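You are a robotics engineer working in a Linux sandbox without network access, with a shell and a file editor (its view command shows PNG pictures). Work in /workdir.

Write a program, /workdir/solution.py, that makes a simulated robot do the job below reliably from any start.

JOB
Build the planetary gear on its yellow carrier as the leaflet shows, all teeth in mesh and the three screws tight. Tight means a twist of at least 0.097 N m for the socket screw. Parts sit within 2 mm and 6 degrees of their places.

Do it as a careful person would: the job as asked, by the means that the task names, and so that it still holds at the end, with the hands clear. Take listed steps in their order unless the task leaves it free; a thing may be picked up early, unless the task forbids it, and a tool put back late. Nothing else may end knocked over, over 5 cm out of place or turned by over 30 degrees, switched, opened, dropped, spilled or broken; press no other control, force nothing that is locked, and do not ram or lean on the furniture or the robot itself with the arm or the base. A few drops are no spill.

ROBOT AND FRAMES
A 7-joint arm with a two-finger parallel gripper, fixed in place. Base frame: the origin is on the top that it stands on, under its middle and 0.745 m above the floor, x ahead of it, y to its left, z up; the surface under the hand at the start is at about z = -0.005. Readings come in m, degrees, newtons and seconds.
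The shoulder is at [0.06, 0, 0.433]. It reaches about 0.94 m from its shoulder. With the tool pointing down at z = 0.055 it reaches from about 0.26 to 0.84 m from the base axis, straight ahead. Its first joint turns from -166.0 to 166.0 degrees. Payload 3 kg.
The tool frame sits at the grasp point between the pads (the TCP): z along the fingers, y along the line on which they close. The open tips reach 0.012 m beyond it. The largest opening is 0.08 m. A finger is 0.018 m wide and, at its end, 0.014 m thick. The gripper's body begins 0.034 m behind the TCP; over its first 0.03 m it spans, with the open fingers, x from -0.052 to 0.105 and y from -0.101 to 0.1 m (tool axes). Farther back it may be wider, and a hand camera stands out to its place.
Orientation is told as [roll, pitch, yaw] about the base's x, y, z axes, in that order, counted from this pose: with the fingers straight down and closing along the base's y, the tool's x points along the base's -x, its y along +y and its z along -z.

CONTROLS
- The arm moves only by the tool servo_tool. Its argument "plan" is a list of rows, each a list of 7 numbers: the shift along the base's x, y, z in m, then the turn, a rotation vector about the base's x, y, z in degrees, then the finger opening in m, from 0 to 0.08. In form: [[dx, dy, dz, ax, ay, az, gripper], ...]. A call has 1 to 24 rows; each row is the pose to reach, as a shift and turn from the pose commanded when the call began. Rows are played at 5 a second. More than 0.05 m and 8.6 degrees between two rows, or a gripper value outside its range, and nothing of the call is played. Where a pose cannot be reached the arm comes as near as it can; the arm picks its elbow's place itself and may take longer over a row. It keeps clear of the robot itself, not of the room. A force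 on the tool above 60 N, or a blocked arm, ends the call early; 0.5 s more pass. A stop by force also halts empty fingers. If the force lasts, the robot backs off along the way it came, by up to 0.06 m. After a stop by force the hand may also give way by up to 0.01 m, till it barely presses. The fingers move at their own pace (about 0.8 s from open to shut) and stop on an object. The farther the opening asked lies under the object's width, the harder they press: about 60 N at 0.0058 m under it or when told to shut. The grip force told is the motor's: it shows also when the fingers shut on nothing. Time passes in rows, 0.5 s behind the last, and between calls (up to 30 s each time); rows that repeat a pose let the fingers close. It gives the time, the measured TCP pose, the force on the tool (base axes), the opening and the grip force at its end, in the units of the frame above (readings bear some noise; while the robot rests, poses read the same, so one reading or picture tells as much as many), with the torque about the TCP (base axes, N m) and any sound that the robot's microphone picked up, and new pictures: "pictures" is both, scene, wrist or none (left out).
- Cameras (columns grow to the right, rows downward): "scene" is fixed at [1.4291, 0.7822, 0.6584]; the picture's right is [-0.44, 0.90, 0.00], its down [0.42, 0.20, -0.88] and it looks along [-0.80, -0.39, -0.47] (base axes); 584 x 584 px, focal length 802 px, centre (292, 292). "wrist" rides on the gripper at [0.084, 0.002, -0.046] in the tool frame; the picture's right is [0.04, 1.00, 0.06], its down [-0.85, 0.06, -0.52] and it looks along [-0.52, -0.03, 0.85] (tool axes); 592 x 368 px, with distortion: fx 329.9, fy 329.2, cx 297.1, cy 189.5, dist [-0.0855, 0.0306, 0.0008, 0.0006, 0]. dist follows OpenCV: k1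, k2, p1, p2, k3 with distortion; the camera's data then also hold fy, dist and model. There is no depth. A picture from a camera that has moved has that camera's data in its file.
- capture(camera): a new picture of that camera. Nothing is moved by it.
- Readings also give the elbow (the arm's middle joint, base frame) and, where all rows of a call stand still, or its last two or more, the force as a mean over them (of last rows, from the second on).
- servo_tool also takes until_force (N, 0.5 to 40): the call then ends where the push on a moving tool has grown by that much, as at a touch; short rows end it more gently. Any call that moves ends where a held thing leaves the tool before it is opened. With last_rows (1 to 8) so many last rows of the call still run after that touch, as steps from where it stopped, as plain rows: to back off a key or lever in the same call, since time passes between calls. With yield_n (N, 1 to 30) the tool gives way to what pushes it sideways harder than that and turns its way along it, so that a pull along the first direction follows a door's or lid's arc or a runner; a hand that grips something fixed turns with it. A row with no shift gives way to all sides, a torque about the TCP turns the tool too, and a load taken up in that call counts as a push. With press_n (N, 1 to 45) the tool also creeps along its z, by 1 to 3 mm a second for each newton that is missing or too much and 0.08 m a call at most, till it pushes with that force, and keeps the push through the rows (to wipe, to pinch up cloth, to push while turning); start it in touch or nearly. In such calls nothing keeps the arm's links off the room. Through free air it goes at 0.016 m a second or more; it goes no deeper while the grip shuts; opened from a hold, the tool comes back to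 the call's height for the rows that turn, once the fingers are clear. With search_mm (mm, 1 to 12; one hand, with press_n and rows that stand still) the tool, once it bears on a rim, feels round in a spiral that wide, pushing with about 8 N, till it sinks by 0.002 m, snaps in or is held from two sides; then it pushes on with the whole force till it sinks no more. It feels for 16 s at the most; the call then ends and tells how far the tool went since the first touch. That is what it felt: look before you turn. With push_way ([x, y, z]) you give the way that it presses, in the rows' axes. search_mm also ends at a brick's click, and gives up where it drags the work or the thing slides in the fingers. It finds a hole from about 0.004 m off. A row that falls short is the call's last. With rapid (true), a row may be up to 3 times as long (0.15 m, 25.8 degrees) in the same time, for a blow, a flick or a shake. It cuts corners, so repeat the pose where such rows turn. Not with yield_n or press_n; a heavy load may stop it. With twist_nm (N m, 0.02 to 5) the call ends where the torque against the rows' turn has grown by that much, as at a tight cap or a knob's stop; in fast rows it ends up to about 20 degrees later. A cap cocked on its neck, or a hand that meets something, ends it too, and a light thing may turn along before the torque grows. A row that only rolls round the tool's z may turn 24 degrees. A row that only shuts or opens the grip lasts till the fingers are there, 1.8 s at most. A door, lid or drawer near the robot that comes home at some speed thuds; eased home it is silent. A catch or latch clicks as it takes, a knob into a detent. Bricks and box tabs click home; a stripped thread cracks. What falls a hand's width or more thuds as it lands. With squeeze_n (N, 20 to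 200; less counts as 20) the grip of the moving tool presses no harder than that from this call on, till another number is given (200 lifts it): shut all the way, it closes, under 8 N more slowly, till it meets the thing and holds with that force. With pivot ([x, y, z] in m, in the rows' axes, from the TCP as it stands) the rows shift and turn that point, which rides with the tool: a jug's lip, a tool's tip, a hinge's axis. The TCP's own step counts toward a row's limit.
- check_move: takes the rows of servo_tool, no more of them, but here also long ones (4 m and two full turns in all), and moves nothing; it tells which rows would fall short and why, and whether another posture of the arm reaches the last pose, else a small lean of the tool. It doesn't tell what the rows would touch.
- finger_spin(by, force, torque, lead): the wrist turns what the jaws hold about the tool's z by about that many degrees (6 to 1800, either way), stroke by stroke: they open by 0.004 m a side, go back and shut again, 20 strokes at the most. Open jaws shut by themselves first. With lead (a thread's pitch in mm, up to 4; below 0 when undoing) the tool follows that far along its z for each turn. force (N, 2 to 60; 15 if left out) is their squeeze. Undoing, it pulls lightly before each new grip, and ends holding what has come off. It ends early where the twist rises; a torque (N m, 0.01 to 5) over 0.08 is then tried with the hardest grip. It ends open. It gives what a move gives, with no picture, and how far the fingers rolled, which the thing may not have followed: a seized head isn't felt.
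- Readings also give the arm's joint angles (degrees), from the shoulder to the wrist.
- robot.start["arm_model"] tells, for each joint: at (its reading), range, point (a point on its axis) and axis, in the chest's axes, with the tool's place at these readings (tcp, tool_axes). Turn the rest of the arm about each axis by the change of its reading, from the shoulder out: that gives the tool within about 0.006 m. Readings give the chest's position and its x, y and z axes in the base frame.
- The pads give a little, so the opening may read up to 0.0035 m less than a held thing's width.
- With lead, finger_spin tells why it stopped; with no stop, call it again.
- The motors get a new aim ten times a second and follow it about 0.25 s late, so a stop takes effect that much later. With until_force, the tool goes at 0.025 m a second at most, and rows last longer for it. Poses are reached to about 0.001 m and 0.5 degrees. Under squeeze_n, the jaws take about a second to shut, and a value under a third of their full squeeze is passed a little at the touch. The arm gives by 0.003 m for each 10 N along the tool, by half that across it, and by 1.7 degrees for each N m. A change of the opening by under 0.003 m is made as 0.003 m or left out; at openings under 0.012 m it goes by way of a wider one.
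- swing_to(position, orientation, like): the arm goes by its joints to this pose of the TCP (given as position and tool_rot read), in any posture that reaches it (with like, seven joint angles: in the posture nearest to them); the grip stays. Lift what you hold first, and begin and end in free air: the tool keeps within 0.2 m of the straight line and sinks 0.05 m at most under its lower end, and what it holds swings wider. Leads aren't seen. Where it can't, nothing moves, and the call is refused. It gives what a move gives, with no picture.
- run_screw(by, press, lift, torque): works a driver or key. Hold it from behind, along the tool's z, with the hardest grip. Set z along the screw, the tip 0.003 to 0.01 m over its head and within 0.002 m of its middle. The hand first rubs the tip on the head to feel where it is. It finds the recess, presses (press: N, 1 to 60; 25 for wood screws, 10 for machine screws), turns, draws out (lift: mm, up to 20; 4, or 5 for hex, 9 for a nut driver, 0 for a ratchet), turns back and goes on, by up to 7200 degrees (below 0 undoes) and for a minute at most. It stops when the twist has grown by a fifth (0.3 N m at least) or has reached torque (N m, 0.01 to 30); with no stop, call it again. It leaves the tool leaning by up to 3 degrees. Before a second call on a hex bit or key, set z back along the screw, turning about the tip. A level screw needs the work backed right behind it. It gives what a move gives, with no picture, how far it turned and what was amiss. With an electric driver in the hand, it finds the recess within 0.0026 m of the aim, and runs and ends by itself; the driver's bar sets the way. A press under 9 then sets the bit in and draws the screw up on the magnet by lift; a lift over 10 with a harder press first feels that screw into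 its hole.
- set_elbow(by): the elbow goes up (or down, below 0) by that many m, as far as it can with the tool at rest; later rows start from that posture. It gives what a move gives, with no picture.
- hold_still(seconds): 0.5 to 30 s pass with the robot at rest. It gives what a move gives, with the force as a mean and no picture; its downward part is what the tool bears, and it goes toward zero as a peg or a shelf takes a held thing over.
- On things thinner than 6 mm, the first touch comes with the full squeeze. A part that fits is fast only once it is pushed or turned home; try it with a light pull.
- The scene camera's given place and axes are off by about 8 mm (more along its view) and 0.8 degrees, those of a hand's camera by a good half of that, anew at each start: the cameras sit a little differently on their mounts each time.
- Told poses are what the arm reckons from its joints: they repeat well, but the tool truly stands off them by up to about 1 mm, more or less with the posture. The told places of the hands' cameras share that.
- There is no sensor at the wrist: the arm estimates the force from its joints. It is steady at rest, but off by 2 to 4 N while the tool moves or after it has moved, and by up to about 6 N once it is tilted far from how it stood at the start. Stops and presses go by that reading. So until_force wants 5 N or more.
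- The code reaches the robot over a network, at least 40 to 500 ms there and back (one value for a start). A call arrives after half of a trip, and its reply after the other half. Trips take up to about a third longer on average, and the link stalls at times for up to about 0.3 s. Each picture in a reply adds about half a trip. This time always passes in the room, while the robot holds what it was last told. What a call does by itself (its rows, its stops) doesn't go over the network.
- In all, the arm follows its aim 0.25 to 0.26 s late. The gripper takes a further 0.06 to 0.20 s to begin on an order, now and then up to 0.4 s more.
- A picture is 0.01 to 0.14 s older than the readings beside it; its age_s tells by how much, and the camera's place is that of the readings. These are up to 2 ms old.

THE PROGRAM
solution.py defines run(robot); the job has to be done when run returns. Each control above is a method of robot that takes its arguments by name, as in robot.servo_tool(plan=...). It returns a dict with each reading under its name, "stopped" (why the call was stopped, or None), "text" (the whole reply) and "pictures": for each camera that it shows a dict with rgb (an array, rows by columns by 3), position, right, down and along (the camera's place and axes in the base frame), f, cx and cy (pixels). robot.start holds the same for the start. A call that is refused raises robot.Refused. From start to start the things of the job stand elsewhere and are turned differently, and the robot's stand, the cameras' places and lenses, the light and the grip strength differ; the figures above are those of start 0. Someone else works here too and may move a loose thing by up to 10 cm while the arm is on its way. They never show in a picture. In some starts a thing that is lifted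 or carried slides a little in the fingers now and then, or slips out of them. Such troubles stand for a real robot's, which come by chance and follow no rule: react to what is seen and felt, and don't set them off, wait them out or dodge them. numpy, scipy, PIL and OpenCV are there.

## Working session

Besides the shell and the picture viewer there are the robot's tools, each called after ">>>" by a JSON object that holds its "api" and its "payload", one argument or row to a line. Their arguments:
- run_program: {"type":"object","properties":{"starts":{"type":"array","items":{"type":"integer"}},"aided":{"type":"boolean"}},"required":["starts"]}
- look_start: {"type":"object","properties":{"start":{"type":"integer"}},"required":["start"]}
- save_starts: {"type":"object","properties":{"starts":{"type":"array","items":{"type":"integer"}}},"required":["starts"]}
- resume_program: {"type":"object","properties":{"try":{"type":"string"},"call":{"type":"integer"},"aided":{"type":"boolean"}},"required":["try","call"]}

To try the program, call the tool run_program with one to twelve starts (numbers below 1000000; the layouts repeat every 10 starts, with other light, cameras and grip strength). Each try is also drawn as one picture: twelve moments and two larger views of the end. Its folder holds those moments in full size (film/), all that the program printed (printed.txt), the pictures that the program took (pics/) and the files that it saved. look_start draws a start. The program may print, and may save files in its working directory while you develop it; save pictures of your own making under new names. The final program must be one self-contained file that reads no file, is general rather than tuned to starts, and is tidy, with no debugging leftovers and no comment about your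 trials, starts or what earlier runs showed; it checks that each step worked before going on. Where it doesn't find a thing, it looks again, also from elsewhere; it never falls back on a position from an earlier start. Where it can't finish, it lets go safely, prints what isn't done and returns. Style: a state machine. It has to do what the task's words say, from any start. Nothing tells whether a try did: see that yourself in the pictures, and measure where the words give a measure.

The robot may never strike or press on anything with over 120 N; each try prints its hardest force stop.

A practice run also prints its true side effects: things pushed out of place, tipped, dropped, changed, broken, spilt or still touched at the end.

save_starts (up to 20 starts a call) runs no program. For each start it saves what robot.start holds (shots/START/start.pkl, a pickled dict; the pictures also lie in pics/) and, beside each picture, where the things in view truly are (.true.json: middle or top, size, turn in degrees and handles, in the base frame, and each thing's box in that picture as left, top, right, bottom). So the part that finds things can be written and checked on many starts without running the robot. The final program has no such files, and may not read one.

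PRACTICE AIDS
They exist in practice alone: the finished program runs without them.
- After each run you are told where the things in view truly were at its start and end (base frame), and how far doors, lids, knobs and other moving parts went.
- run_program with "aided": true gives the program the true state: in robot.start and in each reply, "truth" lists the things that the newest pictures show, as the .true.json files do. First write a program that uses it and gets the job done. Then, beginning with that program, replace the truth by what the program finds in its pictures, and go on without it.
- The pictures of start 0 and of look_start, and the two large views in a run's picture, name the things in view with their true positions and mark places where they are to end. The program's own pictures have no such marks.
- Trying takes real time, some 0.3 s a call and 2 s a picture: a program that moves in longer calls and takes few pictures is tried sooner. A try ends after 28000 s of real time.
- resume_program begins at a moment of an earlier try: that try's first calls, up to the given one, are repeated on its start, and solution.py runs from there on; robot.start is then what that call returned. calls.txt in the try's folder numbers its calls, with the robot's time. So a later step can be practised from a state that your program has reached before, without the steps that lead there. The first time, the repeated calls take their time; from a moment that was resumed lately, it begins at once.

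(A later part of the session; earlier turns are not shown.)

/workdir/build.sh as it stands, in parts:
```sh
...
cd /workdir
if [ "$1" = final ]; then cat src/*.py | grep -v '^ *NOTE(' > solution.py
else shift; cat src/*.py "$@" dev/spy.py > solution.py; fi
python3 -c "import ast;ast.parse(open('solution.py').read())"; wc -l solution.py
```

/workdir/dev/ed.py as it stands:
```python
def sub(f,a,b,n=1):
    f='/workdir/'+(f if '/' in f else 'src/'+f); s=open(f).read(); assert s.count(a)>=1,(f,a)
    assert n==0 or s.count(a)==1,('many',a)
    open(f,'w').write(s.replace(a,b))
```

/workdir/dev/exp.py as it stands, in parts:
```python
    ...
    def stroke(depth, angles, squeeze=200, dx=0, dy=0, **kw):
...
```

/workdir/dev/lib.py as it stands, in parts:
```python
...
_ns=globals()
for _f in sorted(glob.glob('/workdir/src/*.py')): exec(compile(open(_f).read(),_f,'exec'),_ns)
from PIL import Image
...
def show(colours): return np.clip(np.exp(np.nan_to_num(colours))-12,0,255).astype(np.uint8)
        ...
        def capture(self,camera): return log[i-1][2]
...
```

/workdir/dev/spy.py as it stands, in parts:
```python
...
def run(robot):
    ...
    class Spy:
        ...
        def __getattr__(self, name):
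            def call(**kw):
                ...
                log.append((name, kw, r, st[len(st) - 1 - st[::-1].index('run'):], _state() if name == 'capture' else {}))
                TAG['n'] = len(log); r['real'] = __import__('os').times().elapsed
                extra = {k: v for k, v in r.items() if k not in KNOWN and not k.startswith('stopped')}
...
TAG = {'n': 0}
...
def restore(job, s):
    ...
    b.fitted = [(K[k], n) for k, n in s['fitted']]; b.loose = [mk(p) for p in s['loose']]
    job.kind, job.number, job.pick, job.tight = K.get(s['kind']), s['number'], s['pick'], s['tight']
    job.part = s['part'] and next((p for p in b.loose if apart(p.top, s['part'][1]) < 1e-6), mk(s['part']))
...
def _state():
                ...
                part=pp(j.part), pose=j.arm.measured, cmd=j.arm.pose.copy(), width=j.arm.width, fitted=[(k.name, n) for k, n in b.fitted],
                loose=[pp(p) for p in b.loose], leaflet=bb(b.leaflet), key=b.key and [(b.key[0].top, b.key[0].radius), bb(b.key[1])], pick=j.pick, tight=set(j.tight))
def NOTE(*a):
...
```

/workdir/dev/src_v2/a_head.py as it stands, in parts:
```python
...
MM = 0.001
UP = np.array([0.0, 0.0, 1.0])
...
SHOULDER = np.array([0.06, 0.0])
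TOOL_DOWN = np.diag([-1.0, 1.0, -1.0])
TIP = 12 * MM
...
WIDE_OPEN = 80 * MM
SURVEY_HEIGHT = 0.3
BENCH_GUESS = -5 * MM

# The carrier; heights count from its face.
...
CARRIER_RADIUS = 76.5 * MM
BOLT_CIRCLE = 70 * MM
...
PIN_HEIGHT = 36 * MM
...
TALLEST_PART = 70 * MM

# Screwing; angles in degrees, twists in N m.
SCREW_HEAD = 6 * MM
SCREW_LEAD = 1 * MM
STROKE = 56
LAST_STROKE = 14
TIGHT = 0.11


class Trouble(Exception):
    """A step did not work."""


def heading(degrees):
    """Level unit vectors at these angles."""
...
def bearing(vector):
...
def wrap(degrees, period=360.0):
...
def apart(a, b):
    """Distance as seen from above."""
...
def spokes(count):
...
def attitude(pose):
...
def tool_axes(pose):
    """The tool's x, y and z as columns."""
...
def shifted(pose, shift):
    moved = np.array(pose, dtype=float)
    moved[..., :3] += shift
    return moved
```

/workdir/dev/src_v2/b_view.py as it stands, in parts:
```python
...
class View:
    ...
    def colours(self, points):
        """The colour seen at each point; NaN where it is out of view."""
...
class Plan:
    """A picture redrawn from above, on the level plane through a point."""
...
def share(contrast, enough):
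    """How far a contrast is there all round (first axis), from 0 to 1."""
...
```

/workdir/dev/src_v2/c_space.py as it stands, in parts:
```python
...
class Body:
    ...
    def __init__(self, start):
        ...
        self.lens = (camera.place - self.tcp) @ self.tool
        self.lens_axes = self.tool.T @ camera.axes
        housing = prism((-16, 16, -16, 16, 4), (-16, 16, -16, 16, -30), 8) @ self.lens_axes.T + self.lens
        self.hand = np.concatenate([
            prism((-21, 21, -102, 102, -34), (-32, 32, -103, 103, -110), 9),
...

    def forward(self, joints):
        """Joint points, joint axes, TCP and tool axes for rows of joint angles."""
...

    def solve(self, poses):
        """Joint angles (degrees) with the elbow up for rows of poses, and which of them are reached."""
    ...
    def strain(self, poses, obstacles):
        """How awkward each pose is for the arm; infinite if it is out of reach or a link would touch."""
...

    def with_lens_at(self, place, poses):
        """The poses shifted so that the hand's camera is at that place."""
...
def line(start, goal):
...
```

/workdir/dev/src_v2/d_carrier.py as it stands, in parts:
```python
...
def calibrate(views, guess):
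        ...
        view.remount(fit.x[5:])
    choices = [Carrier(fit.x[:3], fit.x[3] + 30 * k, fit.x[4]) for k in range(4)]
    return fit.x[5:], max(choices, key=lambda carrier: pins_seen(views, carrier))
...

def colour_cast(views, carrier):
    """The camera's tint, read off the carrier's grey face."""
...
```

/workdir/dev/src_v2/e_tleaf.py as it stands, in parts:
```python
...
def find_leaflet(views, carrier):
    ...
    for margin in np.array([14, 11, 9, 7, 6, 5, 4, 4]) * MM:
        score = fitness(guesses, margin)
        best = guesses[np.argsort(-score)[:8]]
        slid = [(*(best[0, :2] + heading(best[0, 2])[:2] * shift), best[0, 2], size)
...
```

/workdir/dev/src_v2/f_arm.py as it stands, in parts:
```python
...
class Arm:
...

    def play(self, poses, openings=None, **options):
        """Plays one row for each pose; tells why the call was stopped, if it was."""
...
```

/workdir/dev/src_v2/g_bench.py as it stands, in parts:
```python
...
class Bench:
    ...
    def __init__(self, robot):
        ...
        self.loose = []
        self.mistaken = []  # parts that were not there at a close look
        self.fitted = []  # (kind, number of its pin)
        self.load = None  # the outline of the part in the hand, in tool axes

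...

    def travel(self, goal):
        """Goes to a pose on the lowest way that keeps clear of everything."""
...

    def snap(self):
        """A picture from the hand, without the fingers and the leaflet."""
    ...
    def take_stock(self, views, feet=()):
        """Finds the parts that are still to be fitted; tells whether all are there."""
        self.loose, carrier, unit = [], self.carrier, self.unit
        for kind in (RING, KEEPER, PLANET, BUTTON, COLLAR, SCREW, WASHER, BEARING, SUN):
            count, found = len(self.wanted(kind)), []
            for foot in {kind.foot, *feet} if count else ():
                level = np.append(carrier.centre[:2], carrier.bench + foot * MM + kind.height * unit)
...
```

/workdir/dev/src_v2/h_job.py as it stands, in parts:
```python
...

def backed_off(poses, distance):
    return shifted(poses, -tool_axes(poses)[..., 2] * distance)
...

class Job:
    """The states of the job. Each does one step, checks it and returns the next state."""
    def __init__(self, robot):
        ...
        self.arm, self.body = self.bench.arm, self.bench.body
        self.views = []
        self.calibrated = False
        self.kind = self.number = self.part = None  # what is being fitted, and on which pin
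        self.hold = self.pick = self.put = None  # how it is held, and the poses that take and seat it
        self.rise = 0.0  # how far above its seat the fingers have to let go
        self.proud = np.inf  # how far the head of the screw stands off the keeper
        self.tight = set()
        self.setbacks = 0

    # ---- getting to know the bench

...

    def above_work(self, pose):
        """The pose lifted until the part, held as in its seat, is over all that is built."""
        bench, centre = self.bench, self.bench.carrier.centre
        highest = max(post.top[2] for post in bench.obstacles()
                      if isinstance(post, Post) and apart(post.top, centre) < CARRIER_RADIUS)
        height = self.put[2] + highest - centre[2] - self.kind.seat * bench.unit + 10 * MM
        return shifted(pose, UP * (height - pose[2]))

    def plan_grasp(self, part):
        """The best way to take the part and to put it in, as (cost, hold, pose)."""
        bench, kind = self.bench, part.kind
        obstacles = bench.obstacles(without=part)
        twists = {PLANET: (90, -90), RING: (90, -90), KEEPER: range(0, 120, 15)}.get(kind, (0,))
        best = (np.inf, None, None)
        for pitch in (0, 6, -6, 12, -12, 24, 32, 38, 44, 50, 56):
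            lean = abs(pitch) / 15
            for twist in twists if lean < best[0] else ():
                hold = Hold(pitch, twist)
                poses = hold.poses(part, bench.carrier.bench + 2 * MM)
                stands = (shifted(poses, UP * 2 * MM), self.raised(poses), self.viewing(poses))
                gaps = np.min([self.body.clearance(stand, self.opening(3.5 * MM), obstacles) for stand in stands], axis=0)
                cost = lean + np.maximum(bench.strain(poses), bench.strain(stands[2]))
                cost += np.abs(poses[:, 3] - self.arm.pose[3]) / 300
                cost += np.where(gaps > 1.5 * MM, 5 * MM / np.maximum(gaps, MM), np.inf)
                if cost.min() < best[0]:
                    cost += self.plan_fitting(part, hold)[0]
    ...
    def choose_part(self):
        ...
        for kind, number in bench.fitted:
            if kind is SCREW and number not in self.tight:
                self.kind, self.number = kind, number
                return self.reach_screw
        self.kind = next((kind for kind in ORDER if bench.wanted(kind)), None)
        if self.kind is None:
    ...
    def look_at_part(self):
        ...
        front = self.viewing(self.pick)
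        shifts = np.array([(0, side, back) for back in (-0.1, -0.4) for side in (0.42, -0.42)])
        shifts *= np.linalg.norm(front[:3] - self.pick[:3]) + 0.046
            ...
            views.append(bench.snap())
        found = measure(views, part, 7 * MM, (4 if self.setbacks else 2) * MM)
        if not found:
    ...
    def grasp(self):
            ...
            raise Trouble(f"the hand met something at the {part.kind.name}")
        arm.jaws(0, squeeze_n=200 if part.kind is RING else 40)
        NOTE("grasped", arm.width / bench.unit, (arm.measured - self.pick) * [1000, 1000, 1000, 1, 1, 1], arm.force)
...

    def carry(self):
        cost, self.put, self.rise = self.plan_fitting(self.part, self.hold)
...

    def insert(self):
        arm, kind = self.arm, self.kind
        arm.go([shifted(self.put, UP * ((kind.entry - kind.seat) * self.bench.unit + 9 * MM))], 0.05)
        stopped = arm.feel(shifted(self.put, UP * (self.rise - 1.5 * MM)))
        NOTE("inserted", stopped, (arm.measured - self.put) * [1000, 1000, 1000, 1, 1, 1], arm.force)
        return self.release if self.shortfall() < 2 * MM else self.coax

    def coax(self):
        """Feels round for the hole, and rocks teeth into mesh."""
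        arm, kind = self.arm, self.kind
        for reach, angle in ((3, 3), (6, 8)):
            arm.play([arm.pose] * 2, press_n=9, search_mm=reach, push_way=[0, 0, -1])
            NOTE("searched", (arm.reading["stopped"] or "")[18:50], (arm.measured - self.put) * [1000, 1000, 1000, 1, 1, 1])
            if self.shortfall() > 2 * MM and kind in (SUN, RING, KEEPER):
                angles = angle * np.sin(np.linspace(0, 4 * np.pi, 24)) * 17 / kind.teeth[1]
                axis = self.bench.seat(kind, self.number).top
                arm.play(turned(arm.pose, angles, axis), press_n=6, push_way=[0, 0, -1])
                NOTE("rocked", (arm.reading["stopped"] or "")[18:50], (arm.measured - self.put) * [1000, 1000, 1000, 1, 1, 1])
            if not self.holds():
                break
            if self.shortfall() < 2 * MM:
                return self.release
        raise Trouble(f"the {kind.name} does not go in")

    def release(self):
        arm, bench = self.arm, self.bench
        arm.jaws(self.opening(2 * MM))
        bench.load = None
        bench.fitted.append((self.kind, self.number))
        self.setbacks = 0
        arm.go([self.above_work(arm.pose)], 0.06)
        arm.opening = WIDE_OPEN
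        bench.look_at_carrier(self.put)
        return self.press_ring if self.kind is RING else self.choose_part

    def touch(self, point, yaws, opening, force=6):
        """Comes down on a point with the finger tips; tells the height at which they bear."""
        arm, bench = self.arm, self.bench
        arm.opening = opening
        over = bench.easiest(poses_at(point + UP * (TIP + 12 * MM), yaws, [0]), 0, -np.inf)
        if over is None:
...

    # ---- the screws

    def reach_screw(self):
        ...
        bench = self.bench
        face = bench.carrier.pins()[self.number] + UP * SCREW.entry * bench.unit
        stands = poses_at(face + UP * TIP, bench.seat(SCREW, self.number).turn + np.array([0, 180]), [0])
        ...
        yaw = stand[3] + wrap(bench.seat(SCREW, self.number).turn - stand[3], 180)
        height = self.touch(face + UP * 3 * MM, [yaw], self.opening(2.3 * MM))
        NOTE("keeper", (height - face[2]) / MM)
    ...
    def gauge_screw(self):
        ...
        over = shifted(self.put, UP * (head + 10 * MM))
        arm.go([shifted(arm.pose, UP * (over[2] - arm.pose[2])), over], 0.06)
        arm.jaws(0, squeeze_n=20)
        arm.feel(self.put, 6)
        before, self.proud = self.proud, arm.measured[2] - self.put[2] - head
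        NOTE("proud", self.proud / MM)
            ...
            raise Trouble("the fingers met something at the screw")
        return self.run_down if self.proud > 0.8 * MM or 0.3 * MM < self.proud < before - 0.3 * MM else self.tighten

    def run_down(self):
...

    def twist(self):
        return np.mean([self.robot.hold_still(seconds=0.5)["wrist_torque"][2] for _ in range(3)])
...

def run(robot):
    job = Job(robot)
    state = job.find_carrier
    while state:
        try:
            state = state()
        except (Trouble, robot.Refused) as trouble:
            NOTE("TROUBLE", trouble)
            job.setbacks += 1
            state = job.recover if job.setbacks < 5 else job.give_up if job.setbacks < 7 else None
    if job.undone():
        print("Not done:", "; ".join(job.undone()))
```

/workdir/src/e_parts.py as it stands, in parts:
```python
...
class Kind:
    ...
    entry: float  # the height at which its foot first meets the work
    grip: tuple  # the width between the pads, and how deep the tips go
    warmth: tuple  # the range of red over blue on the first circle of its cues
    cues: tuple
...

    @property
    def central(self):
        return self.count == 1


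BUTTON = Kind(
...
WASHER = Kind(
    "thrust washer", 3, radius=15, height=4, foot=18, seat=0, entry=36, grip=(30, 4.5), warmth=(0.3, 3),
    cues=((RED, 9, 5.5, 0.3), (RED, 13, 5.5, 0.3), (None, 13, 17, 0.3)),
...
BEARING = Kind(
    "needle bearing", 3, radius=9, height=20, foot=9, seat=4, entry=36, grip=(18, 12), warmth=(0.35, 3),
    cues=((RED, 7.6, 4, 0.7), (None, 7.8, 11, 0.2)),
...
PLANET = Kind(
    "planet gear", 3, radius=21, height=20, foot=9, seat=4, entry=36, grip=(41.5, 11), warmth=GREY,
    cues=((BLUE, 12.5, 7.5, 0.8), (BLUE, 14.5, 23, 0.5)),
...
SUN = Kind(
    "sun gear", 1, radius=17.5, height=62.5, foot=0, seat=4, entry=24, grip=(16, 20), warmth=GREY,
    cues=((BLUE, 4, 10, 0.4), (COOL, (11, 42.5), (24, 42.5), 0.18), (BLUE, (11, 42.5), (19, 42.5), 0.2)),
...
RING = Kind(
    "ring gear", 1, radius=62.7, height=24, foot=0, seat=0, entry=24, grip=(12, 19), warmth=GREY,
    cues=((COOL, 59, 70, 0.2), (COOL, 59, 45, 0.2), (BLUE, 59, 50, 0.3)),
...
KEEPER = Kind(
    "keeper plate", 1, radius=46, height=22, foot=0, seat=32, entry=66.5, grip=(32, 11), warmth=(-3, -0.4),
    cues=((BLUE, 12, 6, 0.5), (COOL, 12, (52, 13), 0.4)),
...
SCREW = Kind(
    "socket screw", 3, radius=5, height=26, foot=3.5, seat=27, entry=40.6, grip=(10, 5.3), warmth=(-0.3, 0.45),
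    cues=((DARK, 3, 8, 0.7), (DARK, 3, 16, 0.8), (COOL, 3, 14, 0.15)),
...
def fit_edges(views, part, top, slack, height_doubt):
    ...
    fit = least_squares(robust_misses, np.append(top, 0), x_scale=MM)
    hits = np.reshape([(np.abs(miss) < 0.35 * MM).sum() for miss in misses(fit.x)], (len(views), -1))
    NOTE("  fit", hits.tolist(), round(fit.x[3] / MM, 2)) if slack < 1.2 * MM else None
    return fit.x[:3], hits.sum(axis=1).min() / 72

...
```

View /workdir/v/m.png

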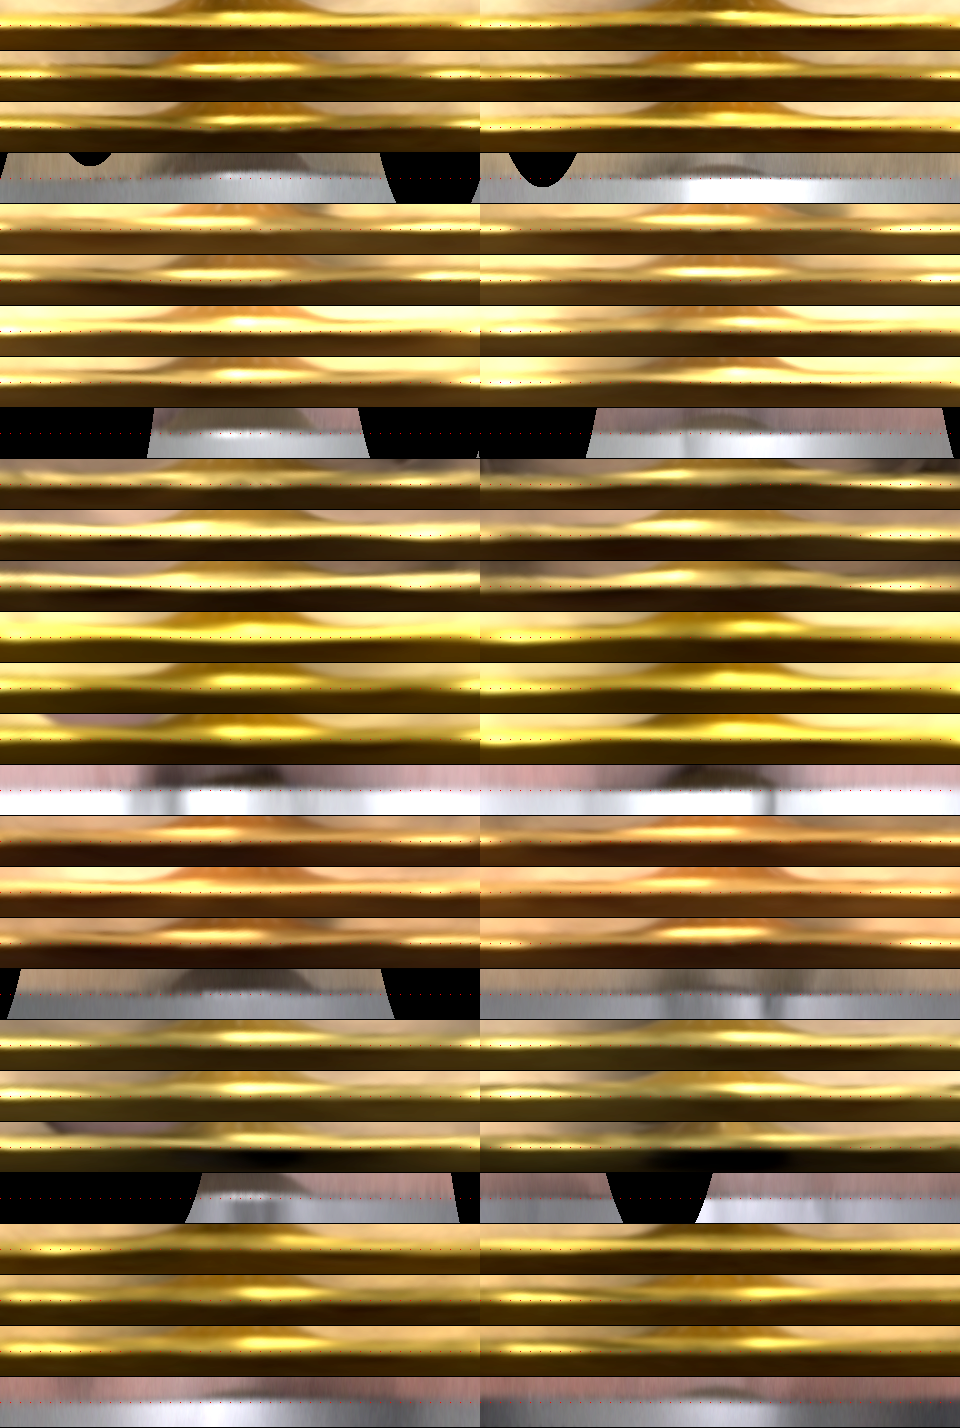

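```bash
cd /workdir && python3 - <<'E'
import sys; sys.path.insert(0,'dev')
from ed import sub
def cut(f,a,b,new):
    f='/workdir/src/'+f; s=open(f).read(); i=s.index(a); j=s.index(b,i) if b else len(s)
    open(f,'w').write(s[:i]+new+s[j:])

# ---- head
cut('a_head.py','# Screwing;','class Trouble','''# Screwing; angles in degrees, twists in N m.
SCREW_HEAD = 6 * MM
SCREW_LEAD = 1 * MM
STROKE = 56
HARD_STROKES = (14, 17, 20, 24, 28, 33, 38, 44)
TIGHT = 0.15


''')
sub('a_head.py','SURVEY_HEIGHT = 0.3\n','SURVEY_HEIGHT = 0.3\nSWING_HEIGHT = 0.36\n')
sub('a_head.py','''    moved[..., :3] += shift
    return moved
''','''    moved[..., :3] += shift
    return moved


def at_height(pose, height):
    return shifted(pose, UP * (height - pose[2]))


def backed_off(poses, distance):
    return shifted(poses, -tool_axes(poses)[..., 2] * distance)


def swung(points, angles, axis):
    """Points turned about an upright axis."""
    return axis + Rotation.from_rotvec(np.multiply.outer(angles, UP), degrees=True).apply(points - axis)


def turned(pose, angles, axis=None):
    """The pose turned by each of the angles about an upright axis, or about its own."""
    poses = pose + np.outer(angles, [0, 0, 0, 1, 0, 0])
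    poses[:, :3] = swung(pose[:3], angles, pose[:3] if axis is None else axis)
    return poses
''')

# ---- space
sub('c_space.py','''        self.lens_axes = self.tool.T @ camera.axes
''','''        self.lens_axes = self.tool.T @ camera.axes
        self.field = 0.95 * camera.middle / camera.focal
''')
sub('c_space.py','''    def solve(self, poses):''','''    def poses(self, joints):
        """The tool's poses for rows of joint angles in degrees."""
        _, _, tcp, tool = self.forward(np.radians(joints))
        return np.hstack([tcp, Rotation.from_matrix(tool @ TOOL_DOWN).as_euler("xyz", degrees=True)[:, ::-1]])

    def solve(self, poses):''')
sub('c_space.py','''    def with_lens_at(''','''    def sees(self, points, poses):
        """Whether all the points are in the picture, above the fingers, at each pose."""
        local = ((points - poses[:, None, :3]) @ tool_axes(poses) - self.lens) @ self.lens_axes
        place = local[..., :2] / local[..., 2:] / self.field
        return np.all((np.abs(place).max(axis=-1) < 1) & (place[..., 1] < 0.65), axis=1)

    def with_lens_at(''')

# ---- carrier
cut('d_carrier.py','    choices = [Carrier(fit.x[:3], fit.x[3] + 30 * k','def colour_cast','''    return fit.x[5:], with_pins_seen(views, Carrier(fit.x[:3], *fit.x[3:5]))


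def with_pins_seen(views, carrier, covered=False):
    """The carrier turned by whole bolt holes to where the pins' dark holes or the keeper's blue arms show."""

    def evidence(choice):
        tops = choice.pins() + UP * PIN_HEIGHT * choice.scale
        rims = tops + spokes(8)[:, None] * (8 if covered else 4.5) * MM * choice.scale
        if covered:
            return np.mean([share(view.colours(rims) @ COOL, 0.6) for view in views])
        return np.mean([share((view.colours(rims) - view.colours(tops))[..., 1], 0.6) for view in views])

    return max((replace(carrier, turn=carrier.turn + step) for step in (0, 30, -30, 60)), key=evidence)


def turn_between(before, after, carrier, axis):
    """How far the gears on the carrier have turned about an upright axis from one picture to another."""
    level = carrier.centre + UP * RING.height * MM * carrier.scale
    points = Plan(before, level, CARRIER_RADIUS, MM).points
    points = points[apart(points, level) < RING.radius * MM * carrier.scale]
    angles, scatters = np.arange(-20, 5, 0.5), []
    for angle in angles:
        change = after.colours(swung(points, angle, axis)) - before.colours(points)
        scatters.append(np.nanmean(np.abs(change - np.nanmedian(change))))
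    return angles[np.argmin(scatters)]


''')

# ---- kinds
sub('e_parts.py','''    grip: tuple  # the width between the pads, and how deep the tips go
''','''    grip: tuple  # the width between the pads, how deep the tips go, and the opening to press on its top
''')
for a,b in (('(20, 5)',0),('(30, 4.5)',18),('(18, 12)',14.5),('(41.5, 11)',24),('(16, 20)',0),('(12, 19)',0),('(24, 7)',16),('(32, 11)',21),('(10, 5.3)',0)):
    sub('e_parts.py','grip='+a,'grip='+a[:-1]+f', {b})')
sub('e_tleaf.py','        score = fitness(guesses, margin)\n','        score = np.concatenate([fitness(batch, margin) for batch in np.array_split(guesses, len(guesses) // 4000 + 1)])\n')

# ---- arm
cut('f_arm.py','    @property\n    def force','    @property\n    def width','''    @property
    def joints(self):
        return np.array(self.reading["joint angles"])

''')
cut('f_arm.py','    def play(',None,'''    def rows(self, poses, openings):
        turns = (attitude(poses) * attitude(self.pose).inv()).as_rotvec(degrees=True)
        return np.column_stack([poses[:, :3] - self.pose[:3], turns, np.broadcast_to(openings, len(poses))]).tolist()

    def play(self, poses, openings=None, **options):
        """Plays one row for each pose; tells why the call ended early, if it did."""
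        way = np.vstack([self.pose, poses])
        rows = self.rows(way[1:], self.opening if openings is None else openings)
        self.reading = self.robot.servo_tool(plan=rows, **options)
        self.pose, self.opening = way[-1], rows[-1][6]
        stopped = self.reading["stopped"] or self.reading.get("out of reach, approached as far as the arm can")
        if stopped or "press_n" in options:
            way = np.linspace(way[:-1], way[1:], 50, axis=1).reshape(-1, 6)
            off = way - self.measured
            off[:, 3:] = wrap(off[:, 3:]) * MM
            self.pose = way[np.linalg.norm(off, axis=1).argmin()]
            if "row's line" not in (stopped or ""):
                self.pose = self.measured
        return stopped

    def play_all(self, poses, **options):
        for batch in np.array_split(poses, (len(poses) - 1) // 24 + 1):
            stopped = self.play(batch, **options)
            if stopped:
                return stopped
        return None

    def paced(self, way, speed):
        """One pose for each row of a move that starts and ends gently."""
        way = np.vstack([self.pose, way])
        turns = np.degrees((attitude(way[1:]) * attitude(way[:-1]).inv()).magnitude())
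        lengths = np.linalg.norm(np.diff(way[:, :3], axis=0), axis=1)
        clock = np.append(0, np.cumsum(np.maximum(lengths / (0.2 * speed), turns / 8.2) + 1e-6))
        pace = np.ones(int(np.ceil(clock[-1] + 0.9)))
        pace[[0, -1]] = 0.55
        ticks = np.append(np.cumsum(pace) / pace.sum(), 1) * clock[-1]
        return np.column_stack([np.interp(ticks, clock, column) for column in way.T])

    def go(self, way, speed=0.2):
        """A move through free air. Where the tool ends corrects the pose that is reckoned with."""
        for leg in (way, way[-1:]):
            stopped = self.play_all(self.paced(leg, speed))
            if stopped:
                raise Trouble(f"a move ended early ({stopped})")
            off = self.measured - self.pose
            if np.linalg.norm(off[:3]) < 1.3 * MM and np.abs(off[3:]).max() < 0.8:
                self.pose = self.pose + 0.3 * off
                return
            NOTE("sync", off * [1000, 1000, 1000, 1, 1, 1])
            self.pose = self.measured
        if np.linalg.norm(off[:3]) > 4 * MM:
            raise Trouble("a move fell short")

    def probe(self, poses, force=7):
        """Goes through poses until the tool touches something; tells whether it did."""
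        stopped = self.play_all(poses, until_force=force)
        if stopped and "force" not in stopped:
            raise Trouble(f"a move ended early ({stopped})")
        return bool(stopped)

    def feel(self, goal, force=7):
        """Probes along a straight line, very slowly toward its end."""
        length = max(np.linalg.norm(goal[:3] - self.pose[:3]), MM)
        left = np.append(np.arange(0, 9, 1.5), np.arange(9, 300, 4)) * MM
        return self.probe(goal + np.outer(left[left < length][::-1] / length, self.pose - goal), force)

    def jaws(self, opening):
        self.play([self.pose] * 3, opening)

    def shut(self, squeeze):
        self.play([self.pose] * 6, 0, squeeze_n=squeeze)

    def reaches(self, way):
        """Asks the robot whether it could go through these poses."""
        way = way[np.unique(np.linspace(0, len(way) - 1, 24).round().astype(int))]
        return not self.robot.check_move(plan=self.rows(way, self.opening)).get("would fall short")

    def swing(self, goal, joints):
        """Goes by the joints into the posture nearest to these angles; tells whether the robot did."""
        turn = [goal[5], goal[4], wrap(goal[3])]
        try:
            self.reading = self.robot.swing_to(position=goal[:3].tolist(), orientation=turn, like=joints.tolist())
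        except self.robot.Refused:
            return False
        self.pose = goal
        if self.reading["stopped"]:
            self.pose = self.measured
            raise Trouble("a swing was stopped")
        return True
''')

# ---- bench
sub('g_bench.py','''        self.mistaken = []  # parts that were not there at a close look
''','''        self.mistaken = []  # parts that were not there at a close look
        self.bare = []  # spots on the bench from which a part was taken
''')
cut('g_bench.py','    def travel(','    def snap(','''    def free_way(self, goal):
        """The lowest way to a pose that keeps clear of everything and that the arm can follow, or None."""
        start = self.arm.pose
        lowest = min(start[2], goal[2])
        if self.carrier and apart(start, goal) > 0.06:
            hang = TIP if self.load is None else max(TIP, -(self.load @ tool_axes(start)[2]).min())
            lowest = max(lowest, self.carrier.bench + TALLEST_PART + hang + 0.01)
        for height in np.arange(lowest, max(start[2], goal[2], SURVEY_HEIGHT) + 0.08, 0.02):
            way = arc(start, goal, height)
            gaps = self.gaps(way)
            needs = [gaps[end] + 0.15 * apart(way, way[end]) - 1.5 * MM for end in (0, -1)]
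            if np.all(gaps >= np.minimum(np.minimum(*needs), 0.02)) and self.arm.reaches(way):
                return way
        return None

    def leads_away(self, way, margin):
        """Whether a way keeps that far from things, or at least as far as where it begins."""
        gaps = self.gaps(way)
        return gaps.min() >= min(gaps[0] - 1.5 * MM, margin)

    def rise(self, height, speed):
        """Lifts the hand toward a height, as far as the arm reaches and the way is free."""
        start = self.arm.pose
        for top in np.arange(height, start[2], -0.025):
            way = line(start, at_height(start, top))
            if (self.gaps(way[:1])[0] < MM or self.leads_away(way, 3 * MM)) and self.arm.reaches(way):
                self.arm.go(way, speed)
                return

    def swing_toward(self, goal):
        """Brings the arm into an easy posture high over the bench; tells whether it could."""
        self.rise(SWING_HEIGHT, 0.15)
        azimuth = bearing(self.arm.pose[:2] - SHOULDER)
        outward = np.append(SHOULDER, SWING_HEIGHT) + 0.45 * heading(azimuth)
        poses = np.vstack([at_height(goal, max(goal[2], SWING_HEIGHT)),
                           poses_at(outward, [self.arm.pose[3], azimuth, azimuth + 90], [0])])
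        for pose, joints, reached in zip(poses, *self.body.solve(poses)):
            way = self.body.poses(np.linspace(self.arm.joints, joints, 40))
            NOTE("swing", self.arm.joints, joints, reached, self.gaps(way)[0], self.gaps(way).min())
            if reached and self.leads_away(way, 0.02) and self.arm.swing(pose, joints):
                return True
        return False

    def travel(self, goal):
        """Goes to a pose. The arm changes its posture where it has to, and after its wrist has flipped."""
        if apart(self.arm.pose, goal) > 0.15 and abs(self.arm.joints[4]) > 120:
            self.swing_toward(goal)
        for swings_left in (2, 1, 0):
            way = self.free_way(goal)
            if way is not None:
                self.arm.go(way, 0.22 if self.load is None else 0.16)
                return
            if not (swings_left and self.swing_toward(goal)):
                raise Trouble("no free way is found")

''')
sub('g_bench.py','''        self.loose, carrier, unit = [], self.carrier, self.unit
        for kind in (RING, KEEPER, PLANET, BUTTON, COLLAR, SCREW, WASHER, BEARING, SUN):
            count, found = len(self.wanted(kind)), []
''','''        carrier, unit = self.carrier, self.unit
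        self.loose = [part for part in self.loose
                      if apart(part.top, carrier.centre) < BOLT_CIRCLE and part not in self.mistaken]
        for kind in (RING, KEEPER, PLANET, BUTTON, COLLAR, SCREW, WASHER, BEARING, SUN):
            count, found = len(self.wanted(kind)) - sum(part.kind is kind for part in self.loose), []
''')

# ---- job
cut('h_job.py','def backed_off','class Job','''def stirred(pose, reach, part):
    """Poses that sink a little from this one while they circle, and rock the teeth of a part that has some."""
    phase = np.arange(1, 25) / 24
    size = reach * np.minimum(1, 1.5 * np.sin(np.pi * phase))
    count, radius, _ = part.kind.teeth
    angles = np.degrees(size / (radius * part.unit)) * np.sin(5 * np.pi * phase) if count else 0 * phase
    return shifted(turned(pose, 0.7 * angles, part.top), heading(1440 * phase) * size[:, None] - np.outer(phase, UP * 5 * MM))


''')
sub('h_job.py','''        self.setbacks = 0

    # ---- getting''','''        self.setbacks = 0  # since the last step that worked
        self.shunned = []  # the yaws of the hand at these setbacks

    # ---- getting''')
cut('h_job.py','    def above_work','    def plan_grasp','''    def above_work(self, pose):
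        """The pose lifted until the part is over all that is built, even if it has slid down in the fingers."""
        bench, centre = self.bench, self.bench.carrier.centre
        highest = max(post.top[2] for post in bench.obstacles()
                      if isinstance(post, Post) and apart(post.top, centre) < BOLT_CIRCLE)
        hang = (self.kind.grip[1] - self.kind.seat) * bench.unit
        return at_height(pose, self.put[2] + highest - centre[2] + hang + 8 * MM)

    def second_stand(self, front):
        """A pose with the hand turned alike that sees the part from another side, as steeply as can be."""
        part = self.part
        sight = front[:3] + tool_axes(front) @ self.body.lens - part.top
        distance = np.linalg.norm(sight)
        slant, side, far = np.reshape(np.meshgrid(range(5, 50, 5), range(0, 360, 30), (0.85, 1.1, 1.4)), (3, -1, 1))
        ways = heading(front[3] + side[:, 0]) * np.sin(np.radians(slant)) + UP * np.cos(np.radians(slant))
        poses = self.body.with_lens_at(part.top + ways * far * distance, np.tile(front, (len(ways), 1)))
        useful = self.body.sees(part.top + spokes(8) * (part.kind.radius + 7) * part.unit, poses)
        useful &= ways @ sight / distance < np.cos(np.radians(20))
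        stand = self.bench.easiest(poses, np.where(useful, ((slant / 20) ** 2 + 2 * far)[:, 0], np.inf), 0.01)
        return backed_off(front, 0.05) if stand is None else stand

''')
sub('h_job.py','''bench.carrier.bench + 2 * MM)
                stands''','''bench.carrier.bench + 0.8 * MM)
                stands''')
sub('h_job.py','''                cost += np.abs(poses[:, 3] - self.arm.pose[3]) / 300
''','''                cost += np.abs(poses[:, 3] - self.arm.pose[3]) / 300
                cost += (np.abs(wrap(poses[:, 3:4] - self.shunned)) < 30).sum(axis=1)
''')
cut('h_job.py','        shifts = np.array([(0, side, back)','        found = measure(','''        views = []
        for pose in (self.second_stand(front), front):
            bench.travel(pose)
            views.append(bench.snap())
''')
cut('h_job.py','        arm.jaws(0, squeeze_n=200 if part.kind','    def carry(','''        arm.shut(200 if part.kind is RING else 40)
        NOTE("grasped", arm.width / bench.unit, (arm.measured - self.pick) * [1000, 1000, 1000, 1, 1, 1])
        axes = tool_axes(arm.measured)
        part.top = part.top + axes[:, 1] * ((arm.measured - self.pick)[:3] @ axes[:, 1])
        self.pick = arm.measured
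        rim = part.top + spokes(12) * part.kind.radius * part.unit - self.pick[:3]
        bench.load = np.vstack([rim, rim - UP * (part.kind.height + part.kind.grip[1]) * part.unit]) @ axes
        if not self.holds():
            raise Trouble(f"the {part.kind.name} is not in the fingers")
        bench.loose.remove(part)
        if not part.kind.foot:
            bench.bare.append(at_height(part.top, bench.carrier.bench))
        clear = shifted(self.viewing(arm.pose), UP * 0.01)
        arm.go([self.raised(arm.pose)], 0.03)
        arm.go([clear], 0.1)
        return self.carry

''')
cut('h_job.py','    def insert(','    # ---- the screws','''    def insert(self):
        """Lowers the part, stirring it lightly wherever it meets the work."""
        arm, kind, seat = self.arm, self.kind, self.bench.seat(self.kind, self.number)
        bottom = shifted(self.put, UP * (self.rise - 1.5 * MM))
        touched = arm.feel(shifted(self.put, UP * ((kind.entry - kind.seat) * seat.unit + 2 * MM)))
        for reach in (0.7 * MM, 0.9 * MM, 1.8 * MM):
            if touched:
                arm.go([at_height(self.put, arm.measured[2] + 2 * MM)], 0.03)
            touched = arm.probe(stirred(at_height(self.put, arm.pose[2]), reach, seat)) or arm.feel(bottom)
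            NOTE("inserted", touched, (arm.measured - self.put) * [1000, 1000, 1000, 1, 1, 1])
            if self.shortfall() < 2 * MM:
                return self.release
        return self.release if self.shortfall() < kind.grip[1] * MM - self.rise else self.coax

    def coax(self):
        """Presses the part on, feels round for the hole and rocks teeth into mesh."""
        arm, kind = self.arm, self.kind
        for reach in (2.5, 4.5) if kind is not WASHER else ():
            arm.play([arm.pose] * 2, press_n=9, search_mm=reach, push_way=[0, 0, -1])
            NOTE("searched", (arm.reading["stopped"] or "")[18:50], (arm.measured - self.put) * [1000, 1000, 1000, 1, 1, 1])
            if self.shortfall() > 2 * MM and kind in (SUN, RING, KEEPER):
                angles = np.degrees(reach / kind.teeth[1]) * np.sin(np.linspace(0, 4 * np.pi, 24))
                axis = self.bench.seat(kind, self.number).top
                arm.play(turned(arm.pose, angles, axis), press_n=6, push_way=[0, 0, -1])
                NOTE("rocked", (arm.reading["stopped"] or "")[18:50], (arm.measured - self.put) * [1000, 1000, 1000, 1, 1, 1])
            if self.shortfall() < max(2 * MM, kind.grip[1] * MM - self.rise) or not self.holds():
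                return self.release
        raise Trouble(f"the {kind.name} does not go in")

    def release(self):
        arm, bench = self.arm, self.bench
        arm.jaws(self.opening(2 * MM))
        bench.load = None
        bench.fitted.append((self.kind, self.number))
        arm.go([self.above_work(arm.pose)], 0.06)
        arm.opening = WIDE_OPEN
        return self.choose_part

    def touch(self, point, yaws, opening, doubt=0.0):
        """Comes down on a point with the finger tips; tells how far above it they bear."""
        arm, bench = self.arm, self.bench
        over = bench.easiest(poses_at(point + UP * (TIP + doubt + 10 * MM), yaws, [0]), 0, -np.inf)
        if over is None:
            raise Trouble("the work is out of reach")
        arm.jaws(opening)
        bench.travel(over)
        touched = arm.feel(at_height(over, point[2] + TIP - 5 * MM), 8)
        excess = arm.measured[2] - TIP - point[2] if touched else -np.inf
        arm.go([over], 0.06)
        return excess

    def check_seat(self):
        """Presses on the part and feels whether it is down in its seat."""
        bench, kind = self.bench, self.kind
        bench.look_at_carrier(self.put)
        seat = bench.seat(kind, self.number)
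        turns, out = (seat.turn + np.array([60, 180, 300]), RING.radius - 4) if kind is RING else ([seat.turn], 0)
        excess = [self.touch(seat.top + heading(turn) * out * seat.unit, [turn, turn + 180],
                             kind.grip[2] * seat.unit, (kind.entry - kind.seat) * seat.unit) for turn in turns]
        NOTE("seat", np.array(excess) / MM)
        if np.abs(excess).max() > 2.2 * MM:
            bench.fitted.remove((kind, self.number))
            if max(excess) > 0:
                bench.loose.append(replace(seat, top=seat.top + UP * np.mean(np.maximum(excess, 0))))
            raise Trouble(f"the {kind.name} is not in its seat")
        return self.succeed

    def succeed(self):
        self.done.add((self.kind, self.number))
        self.setbacks, self.shunned = 0, []
        self.bench.rise(self.bench.carrier.bench + 0.11, 0.08)
        self.arm.jaws(WIDE_OPEN)
        return self.choose_part

''')
sub('h_job.py','        self.tight = set()\n','        self.done = set()  # what is fitted and has passed its check\n')
sub('h_job.py','''            if kind is SCREW and number not in self.tight:
                self.kind, self.number = kind, number
                return self.reach_screw
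''','''            if (kind, number) not in self.done:
                self.kind, self.number = kind, number
                return self.reach_screw if kind is SCREW else self.check_seat
''')
cut('h_job.py','        height = self.touch(face + UP * 3','        self.proud = np.inf\n        return self.gauge','''        excess = self.touch(face, [yaw], self.opening(2.3 * MM), 8 * MM)
        NOTE("keeper", excess / MM)
        if abs(excess) > 4 * MM:
            raise Trouble("the fingers do not get down to the keeper")
        self.put = np.array([*face + UP * (excess + TIP), self.arm.pose[3], 0, 0])
''')
sub('h_job.py','''        arm.go([shifted(arm.pose, UP * (over[2] - arm.pose[2])), over], 0.06)
        arm.jaws(0, squeeze_n=20)
        arm.feel(self.put, 6)
''','''        arm.go([at_height(arm.pose, over[2]), over], 0.06)
        arm.shut(20)
        arm.feel(shifted(self.put, UP * (head - 3 * MM)), 6)
''')
sub('h_job.py','''        return self.run_down if self.proud > 0.8 * MM or 0.3 * MM < self.proud < before - 0.3 * MM else self.tighten
''','''        sinking = 0.3 * MM < self.proud < before - 0.3 * MM
        return self.run_down if self.proud > 0.8 * MM or sinking else self.tighten
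''')
cut('h_job.py','    def twist(self)','def run(robot)','''    def hard_stroke(self, end, length, step, **options):
        """Turns the screw with the hardest grip and opens again; tells whether the twist ended the stroke."""
        arm = self.arm
        arm.go(turned(end, [length]))
        arm.shut(200)
        stopped = arm.play(turned(end, np.linspace(length, 0, int(length / step) + 2)), **options)
        arm.jaws(self.opening(2.3 * MM))
        arm.go([end])
        if stopped and "torque" not in stopped:
            raise Trouble("the fingers met something at the screw")
        return bool(stopped)

    def tighten(self):
        """Turns until the wrist feels the twist, then in longer strokes until the pads or the whole work slip."""
        bench = self.bench
        end = turned(shifted(self.put, UP * 0.4 * MM), [-HARD_STROKES[-1] / 2])[0]
        self.arm.go([end])
        first, strokes, firm = bench.snap(), list(HARD_STROKES), False
        TRUE(self, "before")
        for _ in range(30):
            if firm:
                self.hard_stroke(end, strokes.pop(0), 8)
            else:
                firm = self.hard_stroke(end, 20, 3, twist_nm=TIGHT)
            dragged = turn_between(first, bench.snap(), bench.carrier, end[:3])
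            TRUE(self, firm, dragged)
            if dragged < -1.5 or not strokes:
                carrier = bench.carrier
                bench.carrier = Carrier(swung(carrier.centre, dragged, end[:3]), carrier.turn + dragged, carrier.scale)
                TRUE(self, "end")
                return self.succeed
        raise Trouble("the screw does not get tight")

    # ---- when a step has not worked

    def back_away(self):
        if self.bench.carrier:
            self.bench.rise(max(self.bench.carrier.bench + 0.18, self.arm.pose[2] + 0.01), 0.06)

    def resting_pose(self):
        """Where to set the part down: on a bare spot if it came off a peg, else where it was."""
        bench, kind = self.bench, self.kind
        for spot in bench.bare if kind.foot and kind is not SCREW else ():
            poses = self.hold.poses(replace(self.part, top=spot + UP * kind.height * bench.unit), spot[2])
            gaps = self.body.clearance(shifted(poses, UP * 5 * MM), self.opening(3.5 * MM), bench.obstacles())
            cost = bench.strain(poses) + np.abs(poses[:, 3] - self.arm.pose[3]) / 300
            cost[gaps < 3 * MM] = np.inf
            if np.isfinite(cost.min()) and all(apart(part.top, spot) > 0.04 for part in bench.loose):
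                return poses[cost.argmin()]
        return self.pick

    def let_go(self):
        """Sets down what is in the hand, and gets the hand clear."""
        arm, bench = self.arm, self.bench
        if self.holds():
            self.back_away()
            rest = self.resting_pose()
            bench.travel(self.viewing(rest))
            arm.feel(self.raised(rest))
            if arm.feel(shifted(rest, -UP * MM)) and self.kind is SCREW and arm.measured[2] > rest[2] + 4 * MM:
                arm.play([arm.pose] * 2, press_n=9, search_mm=4, push_way=[0, 0, -1])
        if bench.load is not None:
            arm.jaws(max(arm.width + 4 * MM, self.opening(2 * MM)))
        bench.load = None
        self.back_away()
        arm.jaws(WIDE_OPEN)

    def recover(self):
        """Gets clear and looks again. A part in the hand gets a second go before it is gripped anew."""
        if self.holds() and self.setbacks % 2:
            self.back_away()
        else:
            self.shunned += [] if self.pick is None else [self.pick[3]]
            self.let_go()
        return self.find_carrier_again if self.calibrated else self.find_carrier

    def find_carrier_again(self):
        bench, before = self.bench, self.bench.carrier
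        for distance in (0.3, 0.42):
            view = bench.look_down_at(before.centre, distance, before.bench + 0.17)
            carrier = view and locate_carrier(view, before, 0.13)
            if carrier:
                if apart(carrier.centre, before.centre) > 4 * MM or abs(carrier.turn - before.turn) > 3:
                    carrier = with_pins_seen([view], carrier, covered=not bench.wanted(KEEPER))
                NOTE("again", carrier)
                bench.carrier = replace(carrier, centre=at_height(carrier.centre, before.centre[2]))
                return self.carry if self.holds() else self.find_parts
        raise Trouble("the carrier is not found")

    # ---- the end

    def stand_clear(self):
        self.let_go()

    def undone(self):
        counts = {kind: sum((kind, number) not in self.done for number in range(kind.count)) for kind in ORDER}
        return [f"{count} x {kind.name} not {'tight' if kind is SCREW else 'fitted'}"
                for kind, count in counts.items() if count]


''')
cut('h_job.py','def run(robot)',None,'''def run(robot):
    job = Job(robot)
    state, reason = job.find_carrier, None
    while state:
        try:
            state = state()
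        except (Trouble, robot.Refused) as trouble:
            NOTE("TROUBLE", trouble)
            job.setbacks, reason = job.setbacks + 1, trouble
            state = job.recover if job.setbacks < 7 else job.stand_clear if job.setbacks < 9 else None
    if job.undone():
        print(f"Not done, because {reason}:", "; ".join(job.undone()))
''')
sub('./build.sh',"grep -v '^ *NOTE('","grep -v '^ *NOTE(\\|^ *TRUE('")
sub('dev/spy.py',"job.kind, job.number, job.pick, job.tight = K.get(s['kind']), s['number'], s['pick'], s['tight']","job.kind, job.number, job.pick, job.put = K.get(s['kind']), s['number'], s['pick'], s.get('put')\n    job.done = {(K[k], n) for k, n in s.get('done', [f for f in s['fitted'] if 'screw' not in f[0]])}; job.calibrated = True\n    b.bare, b.load, job.hold, job.rise = s.get('bare', []), s.get('load'), s.get('hold') and Hold(*s['hold']), s.get('rise', 0)")
sub('dev/spy.py',"tight=set(j.tight))","done=[(k.name, n) for k, n in j.done],\n                put=j.put, bare=list(b.bare), load=b.load, hold=j.hold and (j.hold.pitch, j.hold.twist), rise=j.rise)")
sub('dev/spy.py',"                TAG['n'] = len(log);","                TAG['last'] = r; TAG['n'] = len(log);")
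open('dev/spy.py','a').write('''def TRUE(job, *a):
    if 'truth' not in TAG['last']:
        TAG.setdefault('tr', []).append(a[-1] if a[0] else 'x')
        if a[0] == 'end': NOTE('tighten', TAG.pop('tr'))
        return
    r = TAG['last']
    if a[0] == 'before':
        job.robot.capture(camera='scene'); r = job.robot.capture(camera='wrist'); TAG['tr'] = []
    if a[0] == 'end': return NOTE('tighten', ' '.join(TAG['tr']))
    s = [t['yaw'] for t in r['truth'] if t['name'][:8] == 'socket s' and apart(t['centre'], job.put) < .02] + [np.nan]
    c = [t['yaw'] for t in r['truth'] if t['name'][:8] == 'planet c'] + [np.nan]
    if a[0] == 'before': TAG['y0'] = (s[0], c[0]); return
    TAG['tr'].append('%s%.0f' % ('' if a[0] else 'x', wrap(TAG['y0'][0] - s[0])) + ('/%.1f/%.1f' % (wrap(c[0] - TAG['y0'][1]), a[1]) if a[1] or abs(wrap(c[0] - TAG['y0'][1])) > .5 else ''))
''')
E
sed -i 's/    NOTE("  fit", hits.*//' src/e_parts.py && python3 - <<'E'
s=open('/workdir/src/e_parts.py').read().replace("(len(views), -1))\n\n    return fit","(len(views), -1))\n    return fit"); open('/workdir/src/e_parts.py','w').write(s)
E
./build.sh dev
```

```text
1745 solution.py
```

```bash
cd /workdir && cat >> dev/ed.py <<'E'
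def cut(f,a,b,new):
    f='/workdir/src/'+f; s=open(f).read(); i=s.index(a); j=s.index(b,i) if b else len(s)
    open(f,'w').write(s[:i]+new+s[j:])
E
python3 - <<'E'
import sys; sys.path.insert(0,'dev')
from ed import *
sub('f_arm.py','''        stopped = self.reading["stopped"] or self.reading.get("out of reach, approached as far as the arm can")
        if stopped or "press_n" in options:''','''        stopped, short = self.reading["stopped"], self.reading.get("out of reach, approached as far as the arm can")
        if stopped or short or "press_n" in options:''')
sub('f_arm.py','''                self.pose = self.measured
        return stopped

    def play_all''','''                self.pose = self.measured
        if short:
            raise Trouble("a pose is out of reach")
        return stopped

    def play_all''')
cut('f_arm.py','        stopped = self.play_all(poses, until_force=force)','\n    def feel','''        return bool(self.play_all(poses, until_force=force))
''')
sub('h_job.py','''            if self.shortfall() < 2 * MM:
                return self.release
        return self.release if''','''            if self.shortfall() < 2 * MM or not self.holds():
                return self.release
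        return self.release if''')
cut('h_job.py','    def touch(','        NOTE("seat"','''    def upright_over(self, point, turn):
        """The easier of the two upright poses that have the tips on a point, closing across that bearing."""
        poses = poses_at(point + UP * TIP, [turn, turn + 180], [0])
        cost = np.max([self.bench.strain(poses + (0, 0, 0, side * STROKE / 2, 0, 0)) for side in (-1, 0, 1)], axis=0)
        cost += np.abs(poses[:, 3] - self.arm.pose[3]) / 300
        if not np.isfinite(cost.min()):
            raise Trouble("the work is out of reach")
        return poses[cost.argmin()]

    def touch(self, pose, opening, doubt):
        """Comes down to a pose; tells how far above it the finger tips bear."""
        arm, over = self.arm, shifted(pose, UP * (doubt + 10 * MM))
        arm.jaws(opening)
        self.bench.travel(over)
        excess = arm.measured[2] - pose[2] if arm.feel(shifted(pose, -UP * 5 * MM)) else -np.inf
        arm.go([over], 0.06)
        return excess

    def check_seat(self):
        """Presses on the part and feels whether it is down in its seat."""
        bench, kind = self.bench, self.kind
        seat = bench.seat(kind, self.number)
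        bench.look_at_carrier(self.upright_over(seat.top, seat.turn))
        seat = bench.seat(kind, self.number)
        turns, out = (seat.turn + 120 * np.arange(3), RING.radius - 4) if kind is RING else ([seat.turn], 0)
        excess = [self.touch(self.upright_over(seat.top + heading(turn) * out * seat.unit, turn),
                             kind.grip[2] * seat.unit, (kind.entry - kind.seat) * seat.unit) for turn in turns]
''')
cut('h_job.py','        face = bench.carrier.pins()[self.number] + UP','        self.proud = np.inf\n        return self.gauge','''        seat = bench.seat(SCREW, self.number)
        bench.look_at_carrier(self.upright_over(seat.top, seat.turn))
        seat = bench.seat(SCREW, self.number)
        stand = self.upright_over(at_height(seat.top, bench.carrier.centre[2] + SCREW.entry * seat.unit), seat.turn)
        excess = self.touch(stand, self.opening(2.3 * MM), 10 * MM)
        NOTE("keeper", excess / MM)
        if abs(excess) > 4 * MM:
            raise Trouble("the fingers do not get down to the keeper")
        self.put = shifted(stand, UP * excess)
''')
E
./build.sh dev; cat > nv.sh <<'E'
#!/bin/bash
grep -v "would fall\|stock\|^[0-9]* plan \|key \[\|^[0-9]* carrier 0.115 0 (\|'taken'\|every row is\|sank and bears again, or is held" /workdir/runs/$1/notes.txt | sed 's/thrust //; s/needle //; s/ gear//; s/spacer //; s/socket //; s/Hold(pitch=/(/; s/twist=//' | cut -c1-${2:-150}
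E
```

```text
1747 solution.py
```

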